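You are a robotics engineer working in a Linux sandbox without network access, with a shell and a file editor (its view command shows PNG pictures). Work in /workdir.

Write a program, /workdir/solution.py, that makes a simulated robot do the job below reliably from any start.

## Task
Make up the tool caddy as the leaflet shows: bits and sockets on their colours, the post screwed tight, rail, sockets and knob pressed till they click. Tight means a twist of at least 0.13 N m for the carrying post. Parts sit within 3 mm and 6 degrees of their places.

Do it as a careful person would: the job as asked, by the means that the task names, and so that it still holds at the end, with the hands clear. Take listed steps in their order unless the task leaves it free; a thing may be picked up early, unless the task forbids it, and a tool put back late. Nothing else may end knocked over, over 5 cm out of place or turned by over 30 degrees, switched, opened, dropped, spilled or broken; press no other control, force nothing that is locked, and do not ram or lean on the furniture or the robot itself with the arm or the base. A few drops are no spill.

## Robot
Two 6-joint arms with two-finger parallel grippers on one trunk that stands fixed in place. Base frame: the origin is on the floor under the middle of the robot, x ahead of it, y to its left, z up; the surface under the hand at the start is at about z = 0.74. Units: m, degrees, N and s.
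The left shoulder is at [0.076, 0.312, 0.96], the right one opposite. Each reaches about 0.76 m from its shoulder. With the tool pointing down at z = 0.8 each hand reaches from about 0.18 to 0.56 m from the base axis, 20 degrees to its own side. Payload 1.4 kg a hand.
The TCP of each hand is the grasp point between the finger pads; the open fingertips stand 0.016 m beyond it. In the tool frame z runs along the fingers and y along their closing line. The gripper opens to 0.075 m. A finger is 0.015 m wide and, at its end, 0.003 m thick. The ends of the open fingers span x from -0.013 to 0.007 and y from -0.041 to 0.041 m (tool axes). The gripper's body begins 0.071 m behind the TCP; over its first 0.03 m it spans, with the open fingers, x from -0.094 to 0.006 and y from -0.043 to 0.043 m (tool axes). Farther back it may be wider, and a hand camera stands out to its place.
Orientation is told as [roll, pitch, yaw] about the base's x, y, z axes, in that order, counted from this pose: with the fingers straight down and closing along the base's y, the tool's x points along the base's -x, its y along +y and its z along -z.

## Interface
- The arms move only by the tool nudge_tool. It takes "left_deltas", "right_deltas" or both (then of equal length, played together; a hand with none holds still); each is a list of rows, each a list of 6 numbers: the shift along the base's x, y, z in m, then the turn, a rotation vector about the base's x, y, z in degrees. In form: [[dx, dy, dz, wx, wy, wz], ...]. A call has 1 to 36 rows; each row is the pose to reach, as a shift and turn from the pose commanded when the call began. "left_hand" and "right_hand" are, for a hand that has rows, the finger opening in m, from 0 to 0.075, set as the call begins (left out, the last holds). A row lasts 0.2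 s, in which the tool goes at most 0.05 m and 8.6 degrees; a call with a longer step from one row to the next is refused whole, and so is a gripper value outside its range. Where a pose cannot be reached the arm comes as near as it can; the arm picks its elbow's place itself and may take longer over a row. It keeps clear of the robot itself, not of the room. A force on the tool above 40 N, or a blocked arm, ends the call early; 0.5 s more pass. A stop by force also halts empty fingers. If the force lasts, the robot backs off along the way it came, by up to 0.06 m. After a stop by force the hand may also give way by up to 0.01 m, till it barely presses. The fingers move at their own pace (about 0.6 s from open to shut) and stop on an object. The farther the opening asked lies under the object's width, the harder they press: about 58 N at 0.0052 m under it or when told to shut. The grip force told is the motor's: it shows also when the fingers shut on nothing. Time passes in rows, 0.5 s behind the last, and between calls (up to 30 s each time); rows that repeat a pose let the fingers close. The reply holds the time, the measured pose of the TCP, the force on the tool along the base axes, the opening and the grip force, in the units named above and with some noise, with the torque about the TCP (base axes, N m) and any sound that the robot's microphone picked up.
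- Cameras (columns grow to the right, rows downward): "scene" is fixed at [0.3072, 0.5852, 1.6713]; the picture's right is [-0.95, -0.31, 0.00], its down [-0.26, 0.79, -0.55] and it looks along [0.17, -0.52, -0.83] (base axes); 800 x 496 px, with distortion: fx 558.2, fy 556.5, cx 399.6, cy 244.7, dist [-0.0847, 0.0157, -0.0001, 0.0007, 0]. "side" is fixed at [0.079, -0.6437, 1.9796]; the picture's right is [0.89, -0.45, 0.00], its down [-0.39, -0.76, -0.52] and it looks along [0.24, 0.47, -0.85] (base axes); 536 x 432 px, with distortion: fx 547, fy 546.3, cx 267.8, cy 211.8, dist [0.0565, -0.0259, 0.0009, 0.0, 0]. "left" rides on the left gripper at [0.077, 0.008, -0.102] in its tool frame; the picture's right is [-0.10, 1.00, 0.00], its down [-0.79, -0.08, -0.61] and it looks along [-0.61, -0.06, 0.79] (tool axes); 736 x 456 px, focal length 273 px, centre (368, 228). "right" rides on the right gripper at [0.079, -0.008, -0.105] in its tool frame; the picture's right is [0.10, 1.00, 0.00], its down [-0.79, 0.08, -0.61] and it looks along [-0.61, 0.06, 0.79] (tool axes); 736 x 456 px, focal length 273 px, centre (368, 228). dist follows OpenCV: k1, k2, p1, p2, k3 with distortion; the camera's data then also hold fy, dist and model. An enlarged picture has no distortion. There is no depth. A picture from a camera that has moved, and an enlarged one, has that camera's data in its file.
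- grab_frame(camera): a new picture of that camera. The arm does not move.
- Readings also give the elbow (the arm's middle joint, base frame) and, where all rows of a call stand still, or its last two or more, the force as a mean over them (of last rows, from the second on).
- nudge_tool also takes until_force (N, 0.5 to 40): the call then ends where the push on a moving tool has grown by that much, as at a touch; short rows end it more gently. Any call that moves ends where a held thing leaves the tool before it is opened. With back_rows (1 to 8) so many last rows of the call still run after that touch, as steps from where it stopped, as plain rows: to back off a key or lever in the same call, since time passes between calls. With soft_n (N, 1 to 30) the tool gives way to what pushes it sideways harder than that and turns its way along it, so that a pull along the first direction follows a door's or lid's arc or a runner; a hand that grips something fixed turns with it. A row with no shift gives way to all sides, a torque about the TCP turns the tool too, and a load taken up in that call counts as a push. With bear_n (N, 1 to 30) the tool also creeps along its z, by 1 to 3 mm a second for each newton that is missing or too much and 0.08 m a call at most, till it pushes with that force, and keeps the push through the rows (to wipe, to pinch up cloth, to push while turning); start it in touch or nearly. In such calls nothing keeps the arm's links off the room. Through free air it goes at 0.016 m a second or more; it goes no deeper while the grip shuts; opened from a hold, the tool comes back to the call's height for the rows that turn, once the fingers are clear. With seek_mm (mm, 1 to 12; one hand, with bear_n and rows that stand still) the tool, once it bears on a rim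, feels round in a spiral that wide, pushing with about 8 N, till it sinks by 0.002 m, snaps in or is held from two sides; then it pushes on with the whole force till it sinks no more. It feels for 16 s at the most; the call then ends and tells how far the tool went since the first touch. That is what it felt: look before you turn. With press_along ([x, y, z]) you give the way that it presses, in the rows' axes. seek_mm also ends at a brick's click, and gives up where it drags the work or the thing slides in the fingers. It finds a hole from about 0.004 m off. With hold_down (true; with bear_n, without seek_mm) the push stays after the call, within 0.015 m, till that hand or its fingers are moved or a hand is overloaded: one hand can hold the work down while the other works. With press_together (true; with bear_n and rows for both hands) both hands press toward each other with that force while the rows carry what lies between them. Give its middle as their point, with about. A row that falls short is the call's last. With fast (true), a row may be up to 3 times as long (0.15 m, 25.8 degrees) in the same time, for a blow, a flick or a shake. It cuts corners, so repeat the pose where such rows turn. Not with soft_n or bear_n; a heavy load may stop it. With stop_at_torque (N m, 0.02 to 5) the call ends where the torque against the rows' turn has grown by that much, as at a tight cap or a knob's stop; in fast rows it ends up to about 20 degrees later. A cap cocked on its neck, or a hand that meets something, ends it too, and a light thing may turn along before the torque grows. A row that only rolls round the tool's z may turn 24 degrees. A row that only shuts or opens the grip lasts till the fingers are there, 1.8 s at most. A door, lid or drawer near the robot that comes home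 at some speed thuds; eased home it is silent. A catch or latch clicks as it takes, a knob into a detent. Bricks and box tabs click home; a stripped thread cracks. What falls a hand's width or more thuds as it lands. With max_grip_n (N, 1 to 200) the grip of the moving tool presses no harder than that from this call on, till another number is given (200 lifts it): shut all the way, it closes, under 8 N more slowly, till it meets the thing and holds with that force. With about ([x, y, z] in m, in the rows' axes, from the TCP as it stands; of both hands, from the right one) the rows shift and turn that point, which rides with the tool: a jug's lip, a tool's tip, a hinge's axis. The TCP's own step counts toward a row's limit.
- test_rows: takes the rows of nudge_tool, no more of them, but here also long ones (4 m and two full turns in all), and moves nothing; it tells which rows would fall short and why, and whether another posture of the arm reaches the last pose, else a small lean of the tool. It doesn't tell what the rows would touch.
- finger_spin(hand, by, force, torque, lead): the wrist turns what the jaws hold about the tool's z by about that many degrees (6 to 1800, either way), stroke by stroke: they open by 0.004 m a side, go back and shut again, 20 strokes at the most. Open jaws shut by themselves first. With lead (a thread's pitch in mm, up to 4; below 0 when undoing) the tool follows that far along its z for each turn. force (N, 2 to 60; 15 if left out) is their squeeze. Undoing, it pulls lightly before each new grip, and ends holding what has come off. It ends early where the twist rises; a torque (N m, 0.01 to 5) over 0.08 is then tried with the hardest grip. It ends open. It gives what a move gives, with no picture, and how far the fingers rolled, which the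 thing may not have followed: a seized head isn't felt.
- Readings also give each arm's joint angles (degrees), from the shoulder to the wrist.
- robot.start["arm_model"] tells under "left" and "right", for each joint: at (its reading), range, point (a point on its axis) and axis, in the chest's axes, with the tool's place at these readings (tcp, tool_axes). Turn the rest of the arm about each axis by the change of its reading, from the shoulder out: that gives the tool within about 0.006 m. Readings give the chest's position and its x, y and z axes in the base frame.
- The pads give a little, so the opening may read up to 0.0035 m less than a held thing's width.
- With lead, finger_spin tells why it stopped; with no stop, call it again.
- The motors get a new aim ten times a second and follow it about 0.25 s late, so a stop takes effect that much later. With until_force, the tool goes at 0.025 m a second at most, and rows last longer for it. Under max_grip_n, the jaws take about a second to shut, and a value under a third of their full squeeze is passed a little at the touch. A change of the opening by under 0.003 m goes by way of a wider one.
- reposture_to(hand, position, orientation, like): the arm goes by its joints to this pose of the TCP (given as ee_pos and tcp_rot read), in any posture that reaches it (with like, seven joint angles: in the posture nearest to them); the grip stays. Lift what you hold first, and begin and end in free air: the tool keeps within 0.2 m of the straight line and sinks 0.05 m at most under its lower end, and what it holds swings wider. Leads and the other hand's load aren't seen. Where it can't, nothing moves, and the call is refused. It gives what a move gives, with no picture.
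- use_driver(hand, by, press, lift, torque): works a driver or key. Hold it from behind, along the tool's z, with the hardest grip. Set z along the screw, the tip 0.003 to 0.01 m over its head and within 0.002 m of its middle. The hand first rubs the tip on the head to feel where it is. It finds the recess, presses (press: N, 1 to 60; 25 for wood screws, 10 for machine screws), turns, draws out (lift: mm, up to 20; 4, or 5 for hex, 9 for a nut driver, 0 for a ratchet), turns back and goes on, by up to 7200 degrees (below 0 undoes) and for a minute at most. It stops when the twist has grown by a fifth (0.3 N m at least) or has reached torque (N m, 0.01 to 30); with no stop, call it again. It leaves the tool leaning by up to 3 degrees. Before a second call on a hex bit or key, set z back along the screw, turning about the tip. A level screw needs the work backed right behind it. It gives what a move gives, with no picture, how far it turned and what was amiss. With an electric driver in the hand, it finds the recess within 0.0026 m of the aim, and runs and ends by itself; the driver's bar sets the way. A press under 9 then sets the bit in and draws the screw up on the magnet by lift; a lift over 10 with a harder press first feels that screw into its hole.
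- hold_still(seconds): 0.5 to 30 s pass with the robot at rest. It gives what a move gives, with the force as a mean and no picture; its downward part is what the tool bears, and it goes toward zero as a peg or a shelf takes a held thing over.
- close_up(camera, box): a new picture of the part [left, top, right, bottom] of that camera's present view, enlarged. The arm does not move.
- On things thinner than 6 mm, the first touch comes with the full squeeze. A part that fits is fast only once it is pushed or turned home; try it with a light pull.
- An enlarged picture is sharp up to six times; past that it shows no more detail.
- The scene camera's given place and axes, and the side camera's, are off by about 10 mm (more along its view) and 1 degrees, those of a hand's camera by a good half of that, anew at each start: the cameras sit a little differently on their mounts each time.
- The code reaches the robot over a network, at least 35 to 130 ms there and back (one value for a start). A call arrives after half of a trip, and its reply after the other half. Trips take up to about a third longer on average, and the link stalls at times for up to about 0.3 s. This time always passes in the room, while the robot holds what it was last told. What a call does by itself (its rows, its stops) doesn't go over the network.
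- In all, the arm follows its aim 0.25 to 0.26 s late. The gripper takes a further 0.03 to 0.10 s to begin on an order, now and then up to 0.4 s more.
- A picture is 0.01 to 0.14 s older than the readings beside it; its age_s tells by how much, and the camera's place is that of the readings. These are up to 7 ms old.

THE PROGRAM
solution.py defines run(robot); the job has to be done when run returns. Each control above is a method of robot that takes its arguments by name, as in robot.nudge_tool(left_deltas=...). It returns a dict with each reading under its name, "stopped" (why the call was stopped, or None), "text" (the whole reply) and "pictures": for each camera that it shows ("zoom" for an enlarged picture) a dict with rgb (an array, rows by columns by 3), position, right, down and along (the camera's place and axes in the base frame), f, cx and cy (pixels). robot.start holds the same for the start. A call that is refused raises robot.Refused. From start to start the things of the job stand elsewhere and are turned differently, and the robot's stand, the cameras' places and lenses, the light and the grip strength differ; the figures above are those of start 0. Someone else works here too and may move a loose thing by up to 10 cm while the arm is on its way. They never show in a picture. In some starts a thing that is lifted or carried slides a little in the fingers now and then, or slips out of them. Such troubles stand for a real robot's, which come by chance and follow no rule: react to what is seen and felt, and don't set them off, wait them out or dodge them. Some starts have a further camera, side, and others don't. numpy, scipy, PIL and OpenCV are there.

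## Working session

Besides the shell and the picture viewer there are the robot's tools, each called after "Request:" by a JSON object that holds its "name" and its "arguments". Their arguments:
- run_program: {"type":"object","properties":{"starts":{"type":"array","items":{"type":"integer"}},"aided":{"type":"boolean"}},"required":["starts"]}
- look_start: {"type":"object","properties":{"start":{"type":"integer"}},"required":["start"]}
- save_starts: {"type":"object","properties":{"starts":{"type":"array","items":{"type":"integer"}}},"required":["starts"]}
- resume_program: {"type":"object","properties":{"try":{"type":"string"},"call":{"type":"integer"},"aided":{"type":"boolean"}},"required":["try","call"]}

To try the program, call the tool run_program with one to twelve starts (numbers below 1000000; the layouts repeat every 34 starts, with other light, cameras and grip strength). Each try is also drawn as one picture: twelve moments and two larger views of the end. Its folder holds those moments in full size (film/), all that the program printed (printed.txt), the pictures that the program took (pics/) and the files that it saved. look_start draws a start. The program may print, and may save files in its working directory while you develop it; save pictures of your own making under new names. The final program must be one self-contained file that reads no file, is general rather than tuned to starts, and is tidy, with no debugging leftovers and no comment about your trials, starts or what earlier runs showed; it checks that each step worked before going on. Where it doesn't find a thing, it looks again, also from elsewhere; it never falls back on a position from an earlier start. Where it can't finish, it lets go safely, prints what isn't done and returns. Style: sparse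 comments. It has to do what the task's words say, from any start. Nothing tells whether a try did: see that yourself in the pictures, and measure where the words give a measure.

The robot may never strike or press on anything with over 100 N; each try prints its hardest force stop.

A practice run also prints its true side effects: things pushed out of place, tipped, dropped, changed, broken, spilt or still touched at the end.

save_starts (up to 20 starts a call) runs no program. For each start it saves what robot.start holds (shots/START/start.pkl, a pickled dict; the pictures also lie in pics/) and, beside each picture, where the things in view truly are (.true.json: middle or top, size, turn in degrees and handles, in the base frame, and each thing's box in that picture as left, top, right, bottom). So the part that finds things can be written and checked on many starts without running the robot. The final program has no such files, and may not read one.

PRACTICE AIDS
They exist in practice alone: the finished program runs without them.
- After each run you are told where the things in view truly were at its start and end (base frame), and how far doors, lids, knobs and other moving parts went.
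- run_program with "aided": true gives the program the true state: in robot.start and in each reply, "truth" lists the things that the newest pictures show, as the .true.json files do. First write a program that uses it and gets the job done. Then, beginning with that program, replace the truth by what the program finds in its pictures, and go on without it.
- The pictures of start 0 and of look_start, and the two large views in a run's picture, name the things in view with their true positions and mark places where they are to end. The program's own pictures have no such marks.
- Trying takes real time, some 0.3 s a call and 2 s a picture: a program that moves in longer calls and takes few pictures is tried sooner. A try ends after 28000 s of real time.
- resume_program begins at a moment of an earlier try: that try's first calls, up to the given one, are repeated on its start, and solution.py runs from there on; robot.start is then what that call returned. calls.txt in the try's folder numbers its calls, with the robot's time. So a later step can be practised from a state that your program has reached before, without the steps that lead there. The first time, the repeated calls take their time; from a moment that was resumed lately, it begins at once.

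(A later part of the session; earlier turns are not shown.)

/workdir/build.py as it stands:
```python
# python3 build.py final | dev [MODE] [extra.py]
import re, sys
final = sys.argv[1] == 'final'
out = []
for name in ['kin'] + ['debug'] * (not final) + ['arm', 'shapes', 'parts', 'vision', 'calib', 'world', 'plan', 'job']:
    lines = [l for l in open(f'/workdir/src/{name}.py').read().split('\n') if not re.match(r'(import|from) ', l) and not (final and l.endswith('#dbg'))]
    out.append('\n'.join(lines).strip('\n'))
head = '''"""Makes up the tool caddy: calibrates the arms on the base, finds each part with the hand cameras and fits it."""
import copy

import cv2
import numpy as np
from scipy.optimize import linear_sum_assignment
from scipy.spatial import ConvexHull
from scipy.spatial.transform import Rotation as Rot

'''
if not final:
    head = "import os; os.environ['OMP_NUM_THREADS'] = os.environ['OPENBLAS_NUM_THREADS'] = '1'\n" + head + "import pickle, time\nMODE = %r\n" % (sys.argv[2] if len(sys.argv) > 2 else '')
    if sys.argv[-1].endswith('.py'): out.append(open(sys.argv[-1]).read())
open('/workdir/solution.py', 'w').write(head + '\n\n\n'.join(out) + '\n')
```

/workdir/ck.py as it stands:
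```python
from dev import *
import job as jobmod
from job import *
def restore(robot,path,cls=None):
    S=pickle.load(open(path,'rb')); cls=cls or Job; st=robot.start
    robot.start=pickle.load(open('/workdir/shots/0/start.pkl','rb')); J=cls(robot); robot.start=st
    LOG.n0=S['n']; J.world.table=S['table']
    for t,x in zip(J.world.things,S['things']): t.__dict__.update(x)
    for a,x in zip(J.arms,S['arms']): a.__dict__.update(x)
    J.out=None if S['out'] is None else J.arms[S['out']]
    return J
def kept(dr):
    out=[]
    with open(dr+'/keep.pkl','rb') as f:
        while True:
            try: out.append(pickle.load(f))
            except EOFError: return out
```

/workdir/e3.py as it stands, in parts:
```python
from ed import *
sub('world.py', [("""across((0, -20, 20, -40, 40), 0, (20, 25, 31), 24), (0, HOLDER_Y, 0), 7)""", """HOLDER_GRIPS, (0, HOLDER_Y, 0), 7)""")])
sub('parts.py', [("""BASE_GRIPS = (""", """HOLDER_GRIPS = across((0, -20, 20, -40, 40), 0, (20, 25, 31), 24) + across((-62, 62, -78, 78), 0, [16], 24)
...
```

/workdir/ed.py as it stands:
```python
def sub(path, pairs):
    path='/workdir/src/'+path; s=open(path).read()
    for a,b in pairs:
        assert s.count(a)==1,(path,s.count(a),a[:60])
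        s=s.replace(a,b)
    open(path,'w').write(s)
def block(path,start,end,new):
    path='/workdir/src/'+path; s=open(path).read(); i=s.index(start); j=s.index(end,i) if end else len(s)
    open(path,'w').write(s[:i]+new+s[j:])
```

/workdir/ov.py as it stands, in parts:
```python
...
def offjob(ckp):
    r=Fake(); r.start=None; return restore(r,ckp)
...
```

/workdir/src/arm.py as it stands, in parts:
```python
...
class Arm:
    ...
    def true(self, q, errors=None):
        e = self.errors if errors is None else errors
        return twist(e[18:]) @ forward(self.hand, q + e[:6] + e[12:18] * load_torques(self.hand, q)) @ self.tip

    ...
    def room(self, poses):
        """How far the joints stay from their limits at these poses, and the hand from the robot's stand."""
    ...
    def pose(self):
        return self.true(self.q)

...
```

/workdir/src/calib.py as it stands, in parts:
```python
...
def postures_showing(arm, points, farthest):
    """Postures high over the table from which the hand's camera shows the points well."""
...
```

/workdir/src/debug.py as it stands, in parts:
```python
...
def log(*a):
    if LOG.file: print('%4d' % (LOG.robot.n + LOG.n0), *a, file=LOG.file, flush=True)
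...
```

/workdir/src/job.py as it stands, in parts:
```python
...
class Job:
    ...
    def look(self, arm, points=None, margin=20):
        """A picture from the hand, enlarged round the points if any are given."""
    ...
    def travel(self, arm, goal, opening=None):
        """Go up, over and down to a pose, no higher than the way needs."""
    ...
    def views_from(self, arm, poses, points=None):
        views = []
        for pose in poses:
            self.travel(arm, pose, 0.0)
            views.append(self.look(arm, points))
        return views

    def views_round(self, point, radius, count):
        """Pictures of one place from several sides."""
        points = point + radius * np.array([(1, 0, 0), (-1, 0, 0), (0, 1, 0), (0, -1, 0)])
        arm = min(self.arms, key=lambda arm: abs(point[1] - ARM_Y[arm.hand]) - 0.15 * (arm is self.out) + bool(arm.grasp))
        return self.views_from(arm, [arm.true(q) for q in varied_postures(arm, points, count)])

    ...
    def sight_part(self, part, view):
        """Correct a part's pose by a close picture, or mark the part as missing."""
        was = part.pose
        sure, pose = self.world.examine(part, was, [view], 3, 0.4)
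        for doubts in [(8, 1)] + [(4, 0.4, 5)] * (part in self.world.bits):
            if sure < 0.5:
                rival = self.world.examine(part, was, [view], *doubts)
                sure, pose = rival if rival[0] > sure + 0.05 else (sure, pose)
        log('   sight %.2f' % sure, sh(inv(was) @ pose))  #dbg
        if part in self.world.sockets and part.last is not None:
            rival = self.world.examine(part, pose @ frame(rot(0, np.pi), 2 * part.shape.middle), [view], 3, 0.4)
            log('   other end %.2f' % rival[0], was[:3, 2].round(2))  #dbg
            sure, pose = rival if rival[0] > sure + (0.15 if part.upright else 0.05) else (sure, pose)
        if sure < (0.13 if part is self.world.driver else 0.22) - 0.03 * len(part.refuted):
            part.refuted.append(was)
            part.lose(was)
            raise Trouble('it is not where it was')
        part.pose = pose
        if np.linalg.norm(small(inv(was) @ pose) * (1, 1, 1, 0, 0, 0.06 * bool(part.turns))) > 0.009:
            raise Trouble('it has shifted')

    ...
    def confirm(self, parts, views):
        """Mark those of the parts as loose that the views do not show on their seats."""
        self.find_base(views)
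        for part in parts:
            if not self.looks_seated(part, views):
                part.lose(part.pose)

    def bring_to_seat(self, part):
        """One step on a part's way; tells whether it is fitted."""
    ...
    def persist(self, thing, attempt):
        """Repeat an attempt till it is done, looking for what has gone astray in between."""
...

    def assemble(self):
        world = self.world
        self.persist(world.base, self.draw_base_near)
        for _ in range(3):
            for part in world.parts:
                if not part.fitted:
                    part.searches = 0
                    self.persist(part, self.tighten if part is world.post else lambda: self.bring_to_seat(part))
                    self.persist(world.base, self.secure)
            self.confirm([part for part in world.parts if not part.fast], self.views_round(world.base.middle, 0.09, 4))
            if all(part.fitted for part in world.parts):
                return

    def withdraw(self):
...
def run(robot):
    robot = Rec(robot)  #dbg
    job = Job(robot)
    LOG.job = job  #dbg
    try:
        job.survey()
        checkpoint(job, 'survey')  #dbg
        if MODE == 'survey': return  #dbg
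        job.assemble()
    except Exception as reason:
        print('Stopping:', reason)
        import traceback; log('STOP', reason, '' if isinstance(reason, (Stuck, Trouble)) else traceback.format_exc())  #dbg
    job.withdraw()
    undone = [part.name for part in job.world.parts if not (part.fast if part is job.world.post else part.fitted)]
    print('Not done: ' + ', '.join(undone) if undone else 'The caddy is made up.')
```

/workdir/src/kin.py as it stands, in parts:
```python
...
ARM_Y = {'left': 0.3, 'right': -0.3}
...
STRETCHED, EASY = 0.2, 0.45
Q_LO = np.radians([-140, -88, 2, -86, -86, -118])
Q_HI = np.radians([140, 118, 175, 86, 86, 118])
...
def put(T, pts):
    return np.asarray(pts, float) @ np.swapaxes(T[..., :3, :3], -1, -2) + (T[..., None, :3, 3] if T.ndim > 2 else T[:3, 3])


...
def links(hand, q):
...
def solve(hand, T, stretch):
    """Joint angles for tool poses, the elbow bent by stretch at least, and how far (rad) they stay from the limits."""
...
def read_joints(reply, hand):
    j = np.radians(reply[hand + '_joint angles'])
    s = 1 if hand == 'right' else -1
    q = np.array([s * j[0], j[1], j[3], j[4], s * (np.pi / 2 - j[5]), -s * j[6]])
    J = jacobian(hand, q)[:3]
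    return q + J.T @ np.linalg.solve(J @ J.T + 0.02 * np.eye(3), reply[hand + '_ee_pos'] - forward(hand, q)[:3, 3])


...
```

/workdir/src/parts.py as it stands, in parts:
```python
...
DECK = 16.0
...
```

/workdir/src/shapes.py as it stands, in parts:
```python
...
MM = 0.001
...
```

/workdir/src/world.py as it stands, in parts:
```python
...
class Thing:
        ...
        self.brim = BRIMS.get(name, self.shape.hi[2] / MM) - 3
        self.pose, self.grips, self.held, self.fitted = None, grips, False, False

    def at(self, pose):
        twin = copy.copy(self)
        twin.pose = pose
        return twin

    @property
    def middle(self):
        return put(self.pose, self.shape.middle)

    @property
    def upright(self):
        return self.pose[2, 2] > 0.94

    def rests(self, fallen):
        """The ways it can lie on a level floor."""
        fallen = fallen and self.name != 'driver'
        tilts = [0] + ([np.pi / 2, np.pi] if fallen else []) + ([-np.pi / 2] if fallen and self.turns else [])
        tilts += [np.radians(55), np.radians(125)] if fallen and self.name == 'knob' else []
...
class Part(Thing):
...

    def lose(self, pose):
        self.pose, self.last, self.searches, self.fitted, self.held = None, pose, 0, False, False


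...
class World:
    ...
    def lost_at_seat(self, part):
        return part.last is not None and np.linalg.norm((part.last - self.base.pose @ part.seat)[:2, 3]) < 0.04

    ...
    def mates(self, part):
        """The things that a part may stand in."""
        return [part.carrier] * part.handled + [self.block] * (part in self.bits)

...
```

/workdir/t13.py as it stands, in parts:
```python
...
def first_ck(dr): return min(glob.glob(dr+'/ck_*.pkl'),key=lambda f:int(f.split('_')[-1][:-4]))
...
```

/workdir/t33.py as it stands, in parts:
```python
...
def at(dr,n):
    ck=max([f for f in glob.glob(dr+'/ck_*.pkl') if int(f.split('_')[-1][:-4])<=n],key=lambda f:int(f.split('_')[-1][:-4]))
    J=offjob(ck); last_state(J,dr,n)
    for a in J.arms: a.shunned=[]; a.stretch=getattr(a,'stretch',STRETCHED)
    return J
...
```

```bash
cd /workdir; grep "level\|white bit\|STOP" runs/046_start163/dbg.txt | grep -v "found level" | cut -c1-130;  grep "found level" runs/046_start163/dbg.txt | head -6 | cut -c1-130; grep -h -B1 "other end" runs/046_*/dbg.txt | grep -v "^--" | cut -c1-60 | paste - - | awk '{$1=$1};1'
```

```text
   0 DROPS ['green socket', 'red socket', 'level', 'white bit', 'orange socket', 'blue socket', 'rail', 'knob', 'yellow socket']
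  62 take level right -9.4 staging tilt 47 [ 0.677 -0.087  0.741]
  74 DROP level [ 0.679 -0.091  0.804]
  74 TROUBLE level it slipped out of the fingers
 165 sweep level [0.078 0.    0.016] [ 0.594 -0.06   0.801] [-0.001 -0.127  0.   ]
 199 TROUBLE level it slipped out of the fingers
 501 STOP the level cannot be put in place 
1261 take white bit left -1.0 final tilt 8 [0.532 0.209 0.744]
1276 DROP white bit [0.521 0.212 0.858]
1276 TROUBLE white bit it slipped out of the fingers
1337 found white bit 0.26 [-0.    -0.001  1.     0.53   0.206  0.743]
1337 take white bit left -1.0 final tilt 8 [0.53  0.206 0.743]
1349 TROUBLE white bit the fingers did not get round it
1375 found white bit 0.07 [-0.001 -0.     1.     0.528  0.212  0.747]
1375 take white bit left -0.9 final tilt 8 [0.527 0.207 0.743]
1379 TROUBLE white bit it is not where it was
1417 found white bit 0.07 [-0.539  0.776  0.328  0.668 -0.417  0.746]
1479 found white bit 0.09 [ 0.655  0.755  0.01   0.754 -0.204  0.74 ]
1519 found white bit 0.08 [-0.997  0.074 -0.018  0.731  0.473  0.739]
1519 STOP the white bit is not to be found 
  62 found level 0.75 [ 0.002  0.027  1.     0.677 -0.087  0.741]
 113 found level 0.55 [-0.004  0.007 -1.     0.746 -0.123  0.759]
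 260 found level 0.61 [-0.01  -0.008  1.     0.748 -0.234  0.737]
 321 found level 0.73 [-0.008 -0.005  1.     0.747 -0.233  0.738]
 360 found level 0.75 [ 0.003  0.002  1.     0.748 -0.234  0.737]
 422 found level 0.68 [ 0.002  0.002  1.     0.749 -0.232  0.735]
116 sight 0.81 [-0.4 0.2 0. 0. -0. 0. ] 116 other end 0.74 [ 0. -0. 1.]
114 sight 0.85 [ 0.6 0.3 0. 0. -0. 0. ] 114 other end 0.73 [ 0. -0. 1.]
577 sight 0.80 [ 0.8 -0.3 0.3 0. 0. -0. ] 577 other end 0.69 [-0. 0. 1.]
603 sight 0.77 [ 1.4 0.2 -0.1 0. -0. 0. ] 603 other end 0.73 [0. 0. 1.]
709 sight 0.87 [-0.1 1.5 0.6 -0. -0. -0. ] 709 other end 0.67 [-0. 0. 1.]
772 sight 0.79 [-1.1 0.2 0.3 -0. 0. 0. ] 772 other end 0.64 [0. 0. 1.]
846 sight 0.70 [ 0.3 -0.7 1.4 -0. 0. -0. ] 846 other end 0.56 [-0. -0. 1.]
976 sight 0.88 [ 1. -0.9 -0.2 -0. 0. 0. ] 976 other end 0.81 [-0. -0. 1.]
264 sight 0.57 [-1.3 1.8 1.2 -0. 0. -0. ] 264 other end 0.70 [-0. 0. 1.]
857 sight 0.73 [-0.8 0.7 0.2 -0. 0. 0. ] 857 other end 0.73 [-0. -0. 1.]
951 sight 0.68 [ 0.3 1.3 0.9 -0. 0. -0. ] 951 other end 0.68 [ 0. -0. 1.]
980 sight 0.77 [-0.6 0.6 0.4 0. 0. 0. ] 980 other end 0.74 [ 0. -0. 1.]
1061 sight 0.61 [-0.5 0.3 0.4 0. 0. -0. ] 1061 other end 0.65 [-0. -0. 1.]
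1170 sight 0.80 [ 0.1 1.9 1.8 -0. 0. -0. ] 1170 other end 0.70 [-0. 0.01 1. ]
1195 sight 0.71 [-1.2 -0.8 0. -0. 0. 0. ] 1195 other end 0.68 [0. 0. 1.]
686 sight 0.75 [-0.6 -0.3 0.7 0. 0. 0. ] 686 other end 0.66 [-0. -0. 1.]
796 sight 0.81 [ 0.7 0.4 0.5 -0. 0. 0. ] 796 other end 0.74 [-0. -0. 1.]
871 sight 0.52 [-0.7 0.1 0.9 0. -0. -0. ] 871 other end 0.57 [-0. -0. 1.]
1000 sight 0.67 [ 0.3 0.4 0.7 -0. 0. -0. ] 1000 other end 0.70 [ 0. -0. 1.]
1098 sight 0.84 [-2.4 -0. 0.7 0. 0. -0. ] 1098 other end 0.67 [-0. 0. 1.]
```

```bash
cd /workdir; cat > t67.py <<'E'
import pickle,sys,numpy as np
def load(d):
    f=open(d+'/log.pkl','rb'); R=[]
    while True:
        try: R.append(pickle.load(f))
        except Exception: break
    return R
if __name__=='__main__':
  R=load(sys.argv[1]); h=sys.argv[2]
  for n,name,kw,r in R[int(sys.argv[3]):int(sys.argv[4])]:
    rows=kw.get(h+'_deltas')
    print(n,name[:6],len(rows) if rows else '',np.round(rows[-1],3).tolist() if rows else '',r.get(h+'_ee_pos'),r.get(h+'_joint angles'),[l[:230] for l in r['text'].split('\n') if 'reach' in l or 'limit' in l or 'way' in l])
E
python3 t67.py runs/046_start160 right 828 848; cat src/kin.py | sed -n 60,136p; sed -n 55,101p src/calib.py
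```

```text
828 nudge_ 7 [0.001, -0.0, 0.15, -0.003, -0.006, 0.0] [0.2643, -0.4041, 0.9123] [-33.4, -1.4, 0.0, 121.3, 59.4, 91.9, 45.1] []
829 nudge_ 1 [0.0, 0.0, 0.0, 0.0, 0.0, 0.0] [0.2655, -0.4043, 0.9127] [-33.3, -1.3, 0.0, 121.1, 59.3, 91.8, 45.1] []
830 nudge_ 2 [0.0, -0.0, 0.033, -0.0, -0.001, 0.0] [0.2661, -0.4048, 0.9458] [-33.4, -2.8, 0.0, 114.8, 67.1, 91.8, 45.1] []
831 nudge_ 7 [0.02, -0.016, 0.002, -3.323, -8.619, -55.71] [0.2879, -0.4209, 0.9487] [-35.0, -11.8, 0.0, 122.4, 61.7, 94.0, 99.1] []
832 nudge_ 4 [-0.0, 0.0, -0.035, 0.0, 0.001, -0.0] [0.2879, -0.4206, 0.9158] [-35.0, -10.7, 0.0, 129.1, 53.6, 94.0, 99.3] []
833 close_   None None []
834 nudge_ 2 [0.0, -0.0, 0.035, -0.0, -0.001, 0.0] [0.2877, -0.4199, 0.9468] [-34.6, -11.7, 0.0, 122.7, 61.5, 94.3, 99.5] []
835 nudge_ 12 [-0.066, 0.069, 0.001, -24.667, -5.797, 117.548] [0.2223, -0.3529, 0.9509] [-28.4, -33.8, 0.0, 135.5, 57.6, 78.8, -2.1] ["right hand out of reach, approached as far as the arm can: row 10 (row 10: the arm would meet the robot's body; short by 0.002 m and 5.0 degrees)"]
836 repost   [0.2223, -0.353, 0.9509] [-28.4, -33.8, 0.0, 135.5, 57.6, 78.9, -2.1] []
837 nudge_ 6 [-0.002, 0.001, -0.039, -3.249, -1.909, 9.729] [0.2222, -0.3533, 0.9509] [-28.5, -33.7, 0.0, 135.5, 57.6, 78.8, -2.5] ["right hand out of reach, approached as far as the arm can: row 2 (row 2: the arm would meet the robot's body; short by 0.004 m and 6.0 degrees)"]
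838 repost   [0.2221, -0.3534, 0.9509] [-28.5, -33.8, 0.0, 135.5, 57.6, 78.9, -2.5] []
839 repost   [0.2222, -0.3533, 0.9509] [-28.5, -33.8, 0.0, 135.5, 57.6, 78.8, -2.5] []
840 nudge_ 11 [0.065, -0.067, -0.001, 20.603, 5.525, -108.218] [0.2862, -0.4197, 0.9507] [-35.2, -12.6, 0.0, 122.7, 61.8, 93.8, 98.7] []
841 nudge_ 4 [-0.0, 0.0, -0.035, 0.0, 0.001, -0.0] [0.2877, -0.4208, 0.9174] [-35.2, -11.0, 0.0, 129.2, 53.6, 93.8, 98.9] []
842 close_   None None []
843 nudge_ 2 [0.0, -0.0, 0.035, -0.0, -0.001, 0.0] [0.2863, -0.4201, 0.948] [-34.9, -12.1, 0.0, 122.7, 61.8, 94.2, 99.2] []
844 nudge_ 12 [-0.066, 0.069, 0.001, -24.667, -5.797, 117.548] [0.2225, -0.3528, 0.9524] [-27.9, -34.1, 0.0, 135.3, 57.8, 78.9, -3.7] ["right hand out of reach, approached as far as the arm can: row 10 (row 10: the arm would meet the robot's body; short by 0.001 m and 3.0 degrees)"]
845 repost   [0.2224, -0.3531, 0.9524] [-27.9, -34.1, 0.0, 135.3, 57.8, 79.0, -3.6] []
846 nudge_ 5 [-0.002, 0.001, -0.041, -2.381, -1.614, 7.777] [0.2223, -0.3535, 0.9523] [-28.0, -34.1, 0.0, 135.3, 57.8, 78.9, -4.0] ["right hand out of reach, approached as far as the arm can: row 2 (row 2: the arm would meet the robot's body; short by 0.007 m and 7.0 degrees)"]
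847 repost   [0.2223, -0.3536, 0.9523] [-28.0, -34.1, 0.0, 135.3, 57.8, 79.0, -4.0] []

def yaw_of(T):
    return np.arctan2(T[1, 0], T[0, 0])


def wrap(a):
    return (a + np.pi) % (2 * np.pi) - np.pi


def raised(T, dz):
    return frame(None, (0, 0, dz)) @ T


def between(a, b, n):
    t = np.arange(1, n + 1)[:, None] / n
    return frame(turn(t * turn_of(b[:3, :3] @ a[:3, :3].T)) @ a[:3, :3], a[:3, 3] + t * (b[:3, 3] - a[:3, 3]))


def links(hand, q):
    q = np.asarray(q, float)
    R1 = rot(2, q[..., 0])
    R2 = R1 @ rot(1, q[..., 1])
    R3 = R2 @ rot(1, q[..., 2] - np.pi / 2)
    R4 = R3 @ rot(1, q[..., 3] - np.pi / 2)
    R5 = R4 @ rot(0, q[..., 4])
    R6 = R5 @ rot(2, q[..., 5]) @ DOWN
    shoulder = np.array([0.06, ARM_Y[hand], 0.96]) + 0.02 * R1[..., 0]
    elbow = shoulder + UPPER * R2[..., 2]
    knuckle = elbow + R3 @ np.array([0.245, 0, 0.06])
    wrist = knuckle - WRIST * R4[..., 2]
    return (shoulder, elbow, knuckle, wrist), (R1, R2, R3, R4, R5), frame(R6, wrist + R6 @ TOOL)


def forward(hand, q):
    return links(hand, q)[2]


def solve(hand, T, stretch):
    """Joint angles for tool poses, the elbow bent by stretch at least, and how far (rad) they stay from the limits."""
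    R = T[..., :3, :3]
    w = T[..., :3, 3] - R @ TOOL - np.array([0.06, ARM_Y[hand], 0.96])
    a1 = np.arctan2(w[..., 1], w[..., 0])
    M = rot(2, -a1) @ R @ DOWN
    pitch = np.arctan2(M[..., 0, 2], M[..., 2, 2])
    a5 = -np.arcsin(np.clip(M[..., 1, 2], -1, 1))
    a6 = np.arctan2(M[..., 1, 0], M[..., 1, 1])
    r = np.hypot(w[..., 0], w[..., 1]) - 0.02 + WRIST * np.sin(pitch)
    z = w[..., 2] + WRIST * np.cos(pitch)
    c = (r * r + z * z - UPPER ** 2 - FORE ** 2) / (2 * UPPER * FORE)
    e = np.arccos(np.clip(c, -1, np.cos(stretch)))
    a2 = np.arctan2(r, z) - np.arctan2(FORE * np.sin(e), UPPER + FORE * np.cos(e))
    a3 = e + BEND
    q = np.stack([a1, a2, a3, pitch + np.pi - a2 - a3, a5, a6], -1)
    room = np.minimum(q - Q_LO, Q_HI - q).min(-1)
    return np.clip(q, Q_LO, Q_HI), np.minimum(room, np.where(e > stretch + 1e-6, e - stretch, 3 * (np.cos(stretch) - c)))


def jacobian(hand, q):
    T, moved = forward(hand, q), forward(hand, q + 1e-6 * np.eye(6))
    return np.c_[moved[:, :3, 3] - T[:3, 3], turn_of(moved[:, :3, :3] @ T[:3, :3].T)].T / 1e-6


def read_pose(reply, hand):
    return frame(Rot.from_euler('xyz', reply[hand + '_tcp_rot'], degrees=True).as_matrix() @ DOWN, reply[hand + '_ee_pos'])


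def read_joints(reply, hand):
    j = np.radians(reply[hand + '_joint angles'])
    s = 1 if hand == 'right' else -1
    q = np.array([s * j[0], j[1], j[3], j[4], s * (np.pi / 2 - j[5]), -s * j[6]])
    J = jacobian(hand, q)[:3]
    return q + J.T @ np.linalg.solve(J @ J.T + 0.02 * np.eye(3), reply[hand + '_ee_pos'] - forward(hand, q)[:3, 3])


def aim(yaw, lean=0.0, roll=0.0):
    """Tool axes for a heading, leant about the closing line and rolled about the tool's x."""
    return rot(2, yaw) @ rot(0, roll) @ rot(1, -np.asarray(lean)) @ DOWN
    found.pose = inv(view.pose) @ found.pose
    return [(view, found)] if found.support > 0.7 and found.count > 120 else []


def postures_showing(arm, points, farthest):
    """Postures high over the table from which the hand's camera shows the points well."""
    rng, n = np.random.default_rng(0), 30000
    poses = frame(aim(rng.uniform(-3.1, 3.1, n), rng.uniform(-0.4, 0.7, n), rng.uniform(-0.4, 0.4, n)),
                  np.c_[points.mean(0)[:2] + rng.uniform(-1, 1, (n, 2)) * (0.25, farthest - 0.13), rng.uniform(0.91, 0.97, n)])
    q, room = solve(arm.hand, poses, EASY)
    x, inward = poses[:, 0, 3], -poses[:, 1, 3] * np.sign(ARM_Y[arm.hand])
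    q = q[(room > 0.12) & (x > 0.22) & (x < 0.6) & (inward < 0.15) & (inward > -0.5)]
    cameras = arm.camera(q)
    marks = put(inv(cameras), points)
    u, v = np.moveaxis(marks[..., :2] / marks[..., 2:], -1, 0)
    reach = np.linalg.norm(marks, axis=2).mean(1)
    shown = ((marks[..., 2] > 0.05) & (v > -0.72) & (v < 0.3 * abs(u) - 0.2) & (abs(u) < 1.1)).all(1)
    return q[shown & (reach < farthest) & (cameras[:, 2, 3] - TABLE > np.clip(0.66 * reach, 0.21, 0.28))][:300]


def varied_postures(arm, points, count):
    """Postures that show the points from near by and from different sides."""
    q = postures_showing(arm, points, 0.38)
    sight = arm.camera(q)[:, :3, 3] - points.mean(0)
    reach, novelty, chosen = np.linalg.norm(sight, axis=1), np.full(len(q), 0.2), []
    for _ in range(min(count, len(q))):
        chosen.append((novelty / reach ** 2).argmax())
        novelty = np.minimum(novelty, np.linalg.norm(sight - sight[chosen[-1]], axis=1))
    return sorted(q[chosen], key=lambda q: q[5] - q[0])


def telling_postures(arm, base, count):
    """Postures that show the base well and together tell most about the arm's errors."""
    q = postures_showing(arm, put(base, np.array([(-80, -87, DECK), (80, -87, DECK), (-106, 0, DECK), (106, 0, DECK)]) * MM), 0.58)
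    if not len(q):
        return []
    seen = inv(arm.camera(q)) @ base
    noise = np.repeat([0.002, 0.007], 3) * np.linalg.norm(seen[:, :3, 3], axis=1)[:, None]
    changes = [arm.camera(q, arm.errors + step) for step in np.diag(DOUBT) * 1e-3]
    changes += [twist(step) @ arm.camera(q) for step in np.eye(6)[[0, 1, 5]] * 1e-3]
    J = np.stack([small(inv(base) @ moved @ seen) / noise * 1e3 for moved in changes], -1)
    gain, known, chosen = np.swapaxes(J, 1, 2) @ J, np.eye(27), []
    for _ in range(min(count, len(q))):
        chosen.append(np.linalg.slogdet(known + gain)[1].argmax())
        known = known + gain[chosen[-1]]
        gain[chosen[-1]] = 0
    return sorted(q[chosen], key=lambda q: q[5] - q[0])
```

```bash
cd /workdir; cat > t68.py <<'E'
from t33 import *
from t67 import load
J=at('runs/046_start160',830); A=dict(zip(ARM_Y,J.arms)); seen=set(); Q=[]
for d in sorted(glob.glob('runs/0[2-4]*_start*')):
    try: R=load(d)
    except Exception: continue
    for n,name,kw,r in R:
        for h in ARM_Y:
            if h+'_deltas' in kw:
                q=read_joints(r,h); w=links(h,q)[0]; rw=[np.hypot(p[0]-.06,p[1]-ARM_Y[h]) for p in w[2:]]
                bad="robot's body" in r['text']; Q.append((*rw,w[3][2],bad))
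                k=(h,*(q/.2).round())
                if bad and k not in seen:
                    seen.add(k); print(d[5:],n,h,np.degrees(q).round(),r[h+'_ee_pos'],'room %.2f'%A[h].room(A[h].true(q)),np.round(rw,3),w[3][2].round(3))
Q=np.array(Q); G=Q[Q[:,3]==0]; print(np.sort(G[:,1])[[0,5,20,50,100,300,1000]], len(G)); print(np.degrees(Q_LO),np.degrees(Q_HI))
E
python3 t68.py
```

```text
022_start1 106 right [ 44.   5. 143.  32.   2.  73.] [0.2388, -0.179, 0.8046] room 0.12 [0.225 0.225] 0.972
032_start115 502 right [ 74.  47. 101.  16. -38. 108.] [0.3155, 0.1031, 0.7986] room 0.17 [0.394 0.415] 0.895
036_start124 791 left [-21. -37. 141.  43.  -4.   3.] [0.2481, 0.2122, 0.9431] room -0.36 [0.114 0.154] 1.106
036_start124 1002 left [-28. -34. 143.  38.   0.   9.] [0.2487, 0.1915, 0.9297] room -0.24 [0.122 0.163] 1.093
046_start160 835 right [-28. -34. 135.  58.  11.   2.] [0.2223, -0.3529, 0.9509] room -0.52 [0.125 0.151] 1.119
[0.0802 0.107  0.137  0.1718 0.1933 0.2241 0.2502] 65364
[-140.  -88.    2.  -86.  -86. -118.] [140. 118. 175.  86.  86. 118.]
```

```bash
cd /workdir; awk '$1>=113 && $1<=262' runs/046_start163/dbg.txt | grep -v "found [a-z]* socket\|tray\|leaflet\|block\|bits\|found rail\|found post\|found knob\|found driver" | cut -c1-140; python3 t67.py runs/046_start163 right 176 200 | cut -c1-150
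```

```text
 113    base first 0.77
 113 find base 0.85 [-0.5  0.1 -0.3  0.1 -0.1  0. ]
 113 found holder 0.46 [ 0.005 -0.007  1.     0.598  0.144  0.746]
 113 found level 0.55 [-0.004  0.007 -1.     0.746 -0.123  0.759]
 113 take purple socket right -6.1 staging tilt 42 [ 0.673 -0.163  0.738]
 117    sight 0.77 [-0.8  0.5  1.1 -0.   0.  -0. ]
 118    settle 1 [-0.8 -0.5  0. ] lead [-1.7 -1.9 -5.1]
 119    settle 1 [ 0.1  0.7 -0.7] lead [-1.7 -1.2 -5.8]
 122    settle 3 [-0.2 -0.6  1.6] lead [-1.4 -0.9 -2.1]
 123    grip 24.8 of 26.0 [ 2.6  0.9  1.6 -0.1  0.2 -0.1]
 127    held 0.93 215 [-0.9 -0.1  0.5  0.  -0.5 -0. ]
 127    tip -0.1
 129    settle 2 [ 0.1 -0.   0.4] lead [0.9 3.5 1.8]
 130    go [-0. -0. -4. -1.] [ 2.7 -1.4  2.2 -0.1 -1.   0.1] 
 133 take holder left -26.2 staging tilt 26 [0.598 0.144 0.746]
 137    sight 0.66 [ 1.   3.6 -1.5  0.1 -0.4 -0.4]
 138    settle 1 [ 0.2 -1.1  0.6] lead [-0.8 -1.4 -3.7]
 140    settle 2 [-1.  -0.4  0.9] lead [-0.9 -1.3 -1.9]
 144    settle 4 [-0.6  0.9 -0.3] lead [0.7 0.6 1.5]
 145    grip 23.7 of 24.0 [ 0.7 -0.1  0.4  0.   0.1  0.2]
 149    held 0.92 233 [0.8 0.2 1.2 0.1 0.2 0.5]
 149    tip -0.2
 152    settle 2 [-0.9  0.2  0.9] lead [ 0.2 -0.8  2.3]
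 153    go [-0. -0. -4. -1.] [-0.8  1.1 -0.5  0.7 -0.4  0.1] 
 156 take holder right -12.0 final tilt 47 [0.361 0.12  0.74 ]
 160    sight 0.60 [ 1.9 -3.5  3.9 -0.6  0.2 -0. ]
 161    settle 1 [-0.2 -0.1 -0.2] lead [-1.9 -1.2 -2.8]
 162    settle 1 [0.7 0.6 0. ] lead [-1.2 -0.7 -2.7]
 164    settle 2 [ 0.5  0.2 -0.8] lead [-0.1 -0.7 -4. ]
 165    grip 23.7 of 24.0 [-0.3  1.1 -0.1 -0.3 -0.1  0.1]
 165 sweep level [0.078 0.    0.016] [ 0.594 -0.06   0.801] [-0.001 -0.127  0.   ]
 167    held first 0.65
 167    held 0.86 75 [  0.9   0.2 -11.2   0.   -6.8   0.1]
 167    tip -0.3
 172    settle 2 [-0.3  0.1 -1.5] lead [ 4.7 -0.5  4.7]
 174    settle 2 [-0.3  0.   0.2] lead [ 3.6 -1.3  1.8]
 180    held 0.82 75 [-0.6  0.1  0.3  0.1  0.2  0. ]
 180    tip -0.4
 182    settle 2 [ 0.6 -0.6  0.3] lead [3.1 4.4 4.9]
 183    go [ 0.  0. -4. -1.] [-3.2 -0.8  1.7  0.2  1.1  0.2] 
 186 take yellow socket right -6.0 staging tilt 42 [ 0.7   -0.227  0.741]
 190    sight 0.74 [ 0.2  1.7 -0.2 -0.  -0.  -0. ]
 191    settle 1 [ 0.5  0.4 -1. ] lead [-0.6  0.1 -4.9]
 194    settle 2 [-0.2  0.3  0.6] lead [1.  1.  3.3]
 196    settle 2 [-0.5  0.5 -0.2] lead [-1.1  1.  -3.2]
 197    grip 18.3 of 19.2 [ 2.9  0.1  2.2 -0.1 -0.1  0. ]
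 199 DROP yellow socket [ 0.699 -0.225  0.797]
 199 TROUBLE level it slipped out of the fingers
 260    base first 0.80
 260    base first 0.73
 260    base first 0.73
 260    base first 0.85
 260    base first 0.73
 260 find base 0.85 [ 1.3  0.6  0.5 -0.2 -0.3 -0.2]
 260 found holder 0.63 [ 0.003 -0.004  1.     0.361  0.121  0.741]
 260 found level 0.61 [-0.01  -0.008  1.     0.748 -0.234  0.737]
 260 take yellow socket right -6.3 staging tilt 42 [ 0.7   -0.228  0.737]
176 nudge_ 4 [-0.0, 0.012, 0.0, 0.013, -0.001, -0.002] [0.5973, -0.1675, 0.8001] [14.9, 51.6, 0.0, 75.3, 20.4, 97.8, 16.5] []
177 nudge_ 5 [-0.0, -0.001, 0.099, -0.002, 0.006, 0.0] [0.5965, -0.167, 0.8902] [15.0, 46.3, 0.0, 63.3, 38.5, 97.8, 16.5] []
178 nudge_ 12 [-0.286, 0.225, 0.002, 11.067, -17.857, 59.938] [0.3138, 0.0541, 0.8951] [51.3, 10.0, 0.0, 128.6, -11.0, 82.0, -0.3] []
179 nudge_ 6 [-0.0, 0.0, -0.106, 0.021, -0.016, -0.0] [0.3133, 0.0553, 0.7941] [51.6, 28.6, 0.0, 135.5, -37.2, 82.2, -0.2] []
180 close_   None None []
181 nudge_ 3 [0.001, 0.003, -0.022, 0.643, -0.555, 0.368] [0.3126, 0.0567, 0.7715] [51.8, 33.9, 0.0, 135.5, -42.7, 82.1, -0.6] []
182 nudge_ 1 [0.001, 0.001, 0.001, 0.48, -0.144, -0.103] [0.3135, 0.0592, 0.7723] [51.8, 34.2, 0.0, 135.4, -43.4, 82.0, -0.4] []
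183 nudge_ 5 [-0.003, -0.004, -0.02, -1.014, 0.74, -0.139] [0.3148, 0.0613, 0.7627] [51.9, 37.1, 0.0, 135.3, -47.5, 82.1, -0.4] []
184 nudge_ 1 [0.001, 0.002, 0.005, 0.588, -0.563, -0.019] [0.3156, 0.0612, 0.7628] [51.8, 37.1, 0.0, 135.2, -47.4, 82.1, -0.4] []
185 nudge_ 1 [0.0, 0.0, 0.0, 0.0, 0.0, 0.0] [0.3154, 0.0614, 0.7629] [51.8, 37.1, 0.0, 135.2, -47.4, 82.1, -0.4] []
186 nudge_ 4 [0.0, -0.0, 0.051, -0.011, 0.008, 0.0] [0.3157, 0.0607, 0.8113] [51.7, 26.1, 0.0, 135.2, -36.3, 82.0, -0.5] []
187 nudge_ 2 [0.0, -0.0, 0.015, -0.003, 0.002, 0.0] [0.3145, 0.0597, 0.8236] [51.7, 23.1, 0.0, 135.0, -32.8, 82.0, -0.5] []
188 nudge_ 10 [0.39, -0.276, -0.0, -7.268, 11.213, -59.677] [0.7054, -0.2151, 0.8311] [8.0, 69.4, 0.0, 38.1, 29.5, 94.5, 9.5] []
189 nudge_ 3 [0.0, 0.0, -0.015, 0.0, -0.0, -0.0] [0.7058, -0.2145, 0.8167] [8.0, 70.5, 0.0, 39.1, 27.5, 94.5, 9.5] []
190 close_   None None []
191 nudge_ 3 [-0.001, 0.001, -0.029, -0.052, 0.389, -0.169] [0.7046, -0.2135, 0.7886] [8.2, 72.4, 0.0, 41.5, 23.5, 94.5, 9.5] []
192 nudge_ 3 [0.0, 0.0, -0.014, 0.015, 0.055, -0.271] [0.7049, -0.213, 0.773] [8.2, 74.7, 0.0, 40.3, 23.0, 94.7, 9.9] []
193 nudge_ 1 [0.0, 0.0, 0.001, -0.038, -0.345, 0.076] [0.7031, -0.2138, 0.7666] [8.3, 74.6, 0.0, 41.9, 21.6, 95.0, 9.8] []
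194 nudge_ 2 [0.002, 0.001, 0.006, 0.214, -0.404, 0.15] [0.7053, -0.2132, 0.774] [8.2, 74.4, 0.0, 40.9, 22.4, 94.9, 9.8] []
195 nudge_ 3 [-0.0, 0.0, -0.011, 0.115, -0.111, 0.12] [0.7071, -0.2123, 0.7706] [8.3, 74.7, 0.0, 41.3, 21.1, 94.8, 10.0] []
196 nudge_ 2 [-0.002, -0.001, -0.006, -0.128, 0.358, 0.146] [0.7056, -0.2134, 0.7628] [8.2, 75.2, 0.0, 42.0, 20.1, 94.6, 9.7] []
197 nudge_ 1 [0.0, 0.0, 0.0, 0.0, 0.0, 0.0] [0.7044, -0.2128, 0.759] [8.2, 75.2, 0.0, 42.9, 19.3, 94.7, 9.8] []
198 nudge_ 4 [-0.0, -0.0, 0.06, -0.001, 0.002, 0.0] [0.7008, -0.2136, 0.8099] [8.2, 70.8, 0.0, 39.3, 28.4, 94.7, 9.7] []
199 nudge_ 1 [0.0, 0.0, 0.0, 0.0, 0.0, 0.0] [0.7035, -0.2133, 0.8153] [8.2, 70.7, 0.0, 38.5, 28.7, 94.6, 9.8] []
```

```bash
cd /workdir; cat ov.py | head -50; cat mont.py | head -20; ls runs/046_start163/pics | awk -F_ '$1>1270 && $1<1420' | tr '\n' ' '
```

```text
from off import *
from ck import *
def offjob(ckp):
    r=Fake(); r.start=None; return restore(r,ckp)
def getview(J,L,n):
    for m,name,kw,rep in L[1:]:
        if m==n: break
        if 'left_opening' in rep:
            for a in J.arms: a.note(rep)
    a=J.arms[kw['camera']=='right']; p=pic(rep['path']); p.update(list(rep['pictures'].values())[0]); v=View(p,a); v.rgb=p['rgb']; return v
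def draw(v,items,box=None,k=3):
    im=cv2.resize(v.rgb[:,:,::-1],None,fx=k,fy=k,interpolation=cv2.INTER_CUBIC)
    for i,(s,p) in enumerate(items):
        for u,w in outline(v,s,p,items[:i]+items[i+1:],300)[1]: cv2.circle(im,(int((u*k-.5)*8),int((w*k-.5)*8)),8,[(0,255,0),(0,255,255),(255,255,255),(255,0,255)][i%4],-1,cv2.LINE_AA,3)
    return im if box is None else im[box[1]*k:box[3]*k,box[0]*k:box[2]*k]
def wire(v,im,shape,pose,k,col=(0,255,255),pick=None):
    front=shape.planes[:,:3]@put(inv(pose),v.eye)+shape.planes[:,3]>0
    for e,f,o,s in zip(shape.ends,shape.faces,shape.owner,shape.sharp):
        a,b=front[f]
        if (pick is None or pick(o)) and (a!=b or (a and b and s)):
            P=put(pose,e)
            if put(inv(v.pose),P)[:,2].min()<.02: continue
            uv=((v.project(P)*k-.5)*8).astype(int); cv2.line(im,tuple(uv[0].tolist()),tuple(uv[1].tolist()),col,1,cv2.LINE_AA,3)
    return im
def bright(v,k,g=1.0): return np.clip(cv2.resize(v.rgb[:,:,::-1],None,fx=k,fy=k,interpolation=cv2.INTER_CUBIC)*g,0,255).astype(np.uint8)
import cv2, numpy as np, sys
def mont(files, cols, out, scale=1.0):
    ims=[cv2.imread(f) if isinstance(f,str) else f for f in files]
    h=max(i.shape[0] for i in ims); w=max(i.shape[1] for i in ims)
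    rows=(len(ims)+cols-1)//cols
    M=np.zeros((rows*h,cols*w,3),np.uint8)
    for k,i in enumerate(ims):
        M[k//cols*h:k//cols*h+i.shape[0],k%cols*w:k%cols*w+i.shape[1]]=i
    if scale!=1: M=cv2.resize(M,None,fx=scale,fy=scale,interpolation=cv2.INTER_AREA)
    cv2.imwrite(out,M)
if __name__=='__main__':
    mont(sys.argv[4:],int(sys.argv[2]),sys.argv[1],float(sys.argv[3]))
1285_zoom.json 1285_zoom.png 1288_zoom.json 1288_zoom.png 1298_zoom.json 1298_zoom.png 1307_zoom.json 1307_zoom.png 1310_zoom.json 1310_zoom.png 1318_zoom.json 1318_zoom.png 1326_zoom.json 1326_zoom.png 1331_zoom.json 1331_zoom.png 1345_zoom.json 1345_zoom.png 1349_zoom.json 1349_zoom.png 1353_zoom.json 1353_zoom.png 1357_zoom.json 1357_zoom.png 1361_zoom.json 1361_zoom.png 1365_zoom.json 1365_zoom.png 1369_zoom.json 1369_zoom.png 1373_zoom.json 1373_zoom.png 1377_zoom.json 1377_zoom.png 1382_zoom.json 1382_zoom.png 1386_zoom.json 1386_zoom.png 1391_zoom.json 1391_zoom.png 1395_zoom.json 1395_zoom.png 1399_zoom.json 1399_zoom.png 1403_zoom.json 1403_zoom.png 1407_zoom.json 1407_zoom.png 1418_zoom.json 1418_zoom.png 
```

```bash
cd /workdir; cat > e.py <<'E'
from ed import *
sub('calib.py',[("""    q, room = solve(arm.hand, poses, EASY)
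""","""    q, room = solve(arm.hand, poses, EASY)
    room = np.minimum(room, arm.room(arm.true(q)))
""")])
sub('world.py',[("return [part.carrier] * part.handled + [self.block]","return [part.carrier] * self.lost_at_seat(part) + [self.block]"),
("return part.last is not None and np.linalg.norm((part.last - self.base.pose @ part.seat)[:2, 3]) < 0.04","return part.last is not None and bool(np.linalg.norm((part.last - self.base.pose @ part.seat)[:2, 3]) < 0.04)"),
("""    def lose(self, pose):""","""    @property
    def done(self):
        return self.fast if self.name == 'post' else self.fitted

    def lose(self, pose):"""),
])
sub('job.py',[
("""            self.travel(arm, pose, 0.0)
            views.append(self.look(arm, points))
""","""            try:
                self.travel(arm, pose, 0.0)
                views.append(self.look(arm, points))
            except Trouble as trouble:
                print('A view is left out:', trouble)
"""),
("rival[0] > sure + (0.15 if part.upright else 0.05) else","rival[0] > sure + 0.05 + 0.1 * pose[2, 2] else"),
("if part in self.world.sockets and part.last is not None:","if part in self.world.sockets and not part.upright:"),
("""    def assemble(self):
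        world = self.world
        self.persist(world.base, self.draw_base_near)
        for _ in range(3):
            for part in world.parts:
                if not part.fitted:
                    part.searches = 0
                    self.persist(part, self.tighten if part is world.post else lambda: self.bring_to_seat(part))
                    self.persist(world.base, self.secure)
            self.confirm([part for part in world.parts if not part.fast], self.views_round(world.base.middle, 0.09, 4))
            if all(part.fitted for part in world.parts):
                return
""","""    def inspect(self):
        world = self.world
        self.confirm([part for part in world.parts if part.fitted and not part.fast], self.views_round(world.base.middle, 0.09, 4))
        return True

    def assemble(self):
        \"\"\"Fit all parts, look the caddy over, and go back to what is amiss.\"\"\"
        world, given_up = self.world, []
        self.persist(world.base, self.draw_base_near)
        for _ in range(3):
            for part in world.parts:
                if part.done or given_up.count(part) > 1 or part.carrier and not part.carrier.done:
                    continue
                try:
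                    part.searches = 0
                    self.persist(part, self.tighten if part is world.post else lambda: self.bring_to_seat(part))
                    self.persist(world.base, self.secure)
                except Stuck as reason:
                    print(reason)
                    log('STUCK', reason)  #dbg
                    given_up.append(part)
            self.persist(world.base, self.inspect)
            if all(part.done for part in world.parts):
                return
"""),
("if not (part.fast if part is job.world.post else part.fitted)]","if not part.done]"),
])
E
python3 e.py; cat t30.py | head -60; cat > t69.py <<'E'
from t33 import *
import calib
for dr in sorted(glob.glob('runs/045_*')):
    J=offjob(first_ck(dr)); W=J.world; t0=time.time()
    P=put(W.base.pose, np.array([(-80, -87, DECK), (80, -87, DECK), (-106, 0, DECK), (106, 0, DECK)]) * MM)
    print([len(postures_showing(a,P,.58)) for a in J.arms],end=' ')
for p in ((.24,-.3),(.22,-.4),(.25,0),(.25,.2),(.7,.5),(.75,0),(.3,-.6)):
    pts=np.r_[p,.755]+.05*np.array([(1,0,0),(-1,0,0),(0,1,0),(0,-1,0)]); print(p,[len(postures_showing(a,pts,.38)) for a in J.arms])
E
python3 t69.py
```

```text
# smoke test of travel / hook_in / rub_in with an ideal arm; which rail holds get chosen
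from t13 import *
import job as jm
def fake(self,path,opening=None,may_stop=False,**o):
    P=forward(self.hand,np.vstack([self.order,path])); assert np.linalg.norm(np.diff(P[:,:3,3],axis=0),axis=1).max()<(0.15 if o.get('fast') else 0.05)
    self.q=self.order=path[-1]; self.reply={'text':'','stopped':None}
Arm.play=fake
for dr in sys.argv[1:]:
    J=offjob(first_ck(dr)); W,arms=J.world,J.arms; o=dr[-3:]
    for a in arms: a.stretch=STRETCHED; a.grasp=None; a.shunned=[]; a.order=a.q
    st,bl=plan_drag(W,arms)
    if st: W.move_base(st.target)
    for t in (W.level,W.driver,W.post,W.knob,W.rail):
        if t in (W.level,W.rail):
          for k in range(4):
            st=plan_step(W,t,arms)
            if st is None: o+=' NONE'; break
            o+=' %s %s x=%.0f z=%.0f w=%.0f'%(t.name,say(st),st.hold[0,3]*1e3,st.hold[2,3]*1e3,st.width*1e3)
            a=st.arm; J.travel(a,raised(st.grasp,.05),st.opening); a.settle(st.grasp); a.grasp=Grasp(t,a,st)
            J.travel(a,raised(st.target@a.grasp.hold,.025))
            if st.final:
                A=Approach(a,st.target@a.grasp.hold,stroke(0,0,t.depth+9))
                try: o+=' %s'%(A.hook_in(t) if t is W.level else A.rub_in(t))
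                except Trouble as e: o+=' T:%s'%e
            a.grasp=None; t.held=False; t.pose=st.target
            if st.final: break
        t.pose=W.base.pose@t.seat; t.fitted=True
    print(o,flush=True)
[104, 97] [116, 105] [127, 93] [132, 126] [94, 141] [99, 127] [125, 123] [135, 126] [76, 124] [158, 116] [117, 129] [139, 138] (0.24, -0.3) [39, 300]
(0.22, -0.4) [0, 300]
(0.25, 0) [300, 300]
(0.25, 0.2) [300, 243]
(0.7, 0.5) [54, 0]
(0.75, 0) [1, 0]
(0.3, -0.6) [0, 195]
```

```bash
cd /workdir; python3 build.py dev; python3 -c "import solution"; python3 -m pyflakes solution.py 2>/dev/null | head; (OMP_NUM_THREADS=1 nohup nice -n 19 python3 t13.py runs/036_* runs/037_* runs/043_* runs/045_* > dry.txt 2>&1 &)
```

```text
(no output)
```

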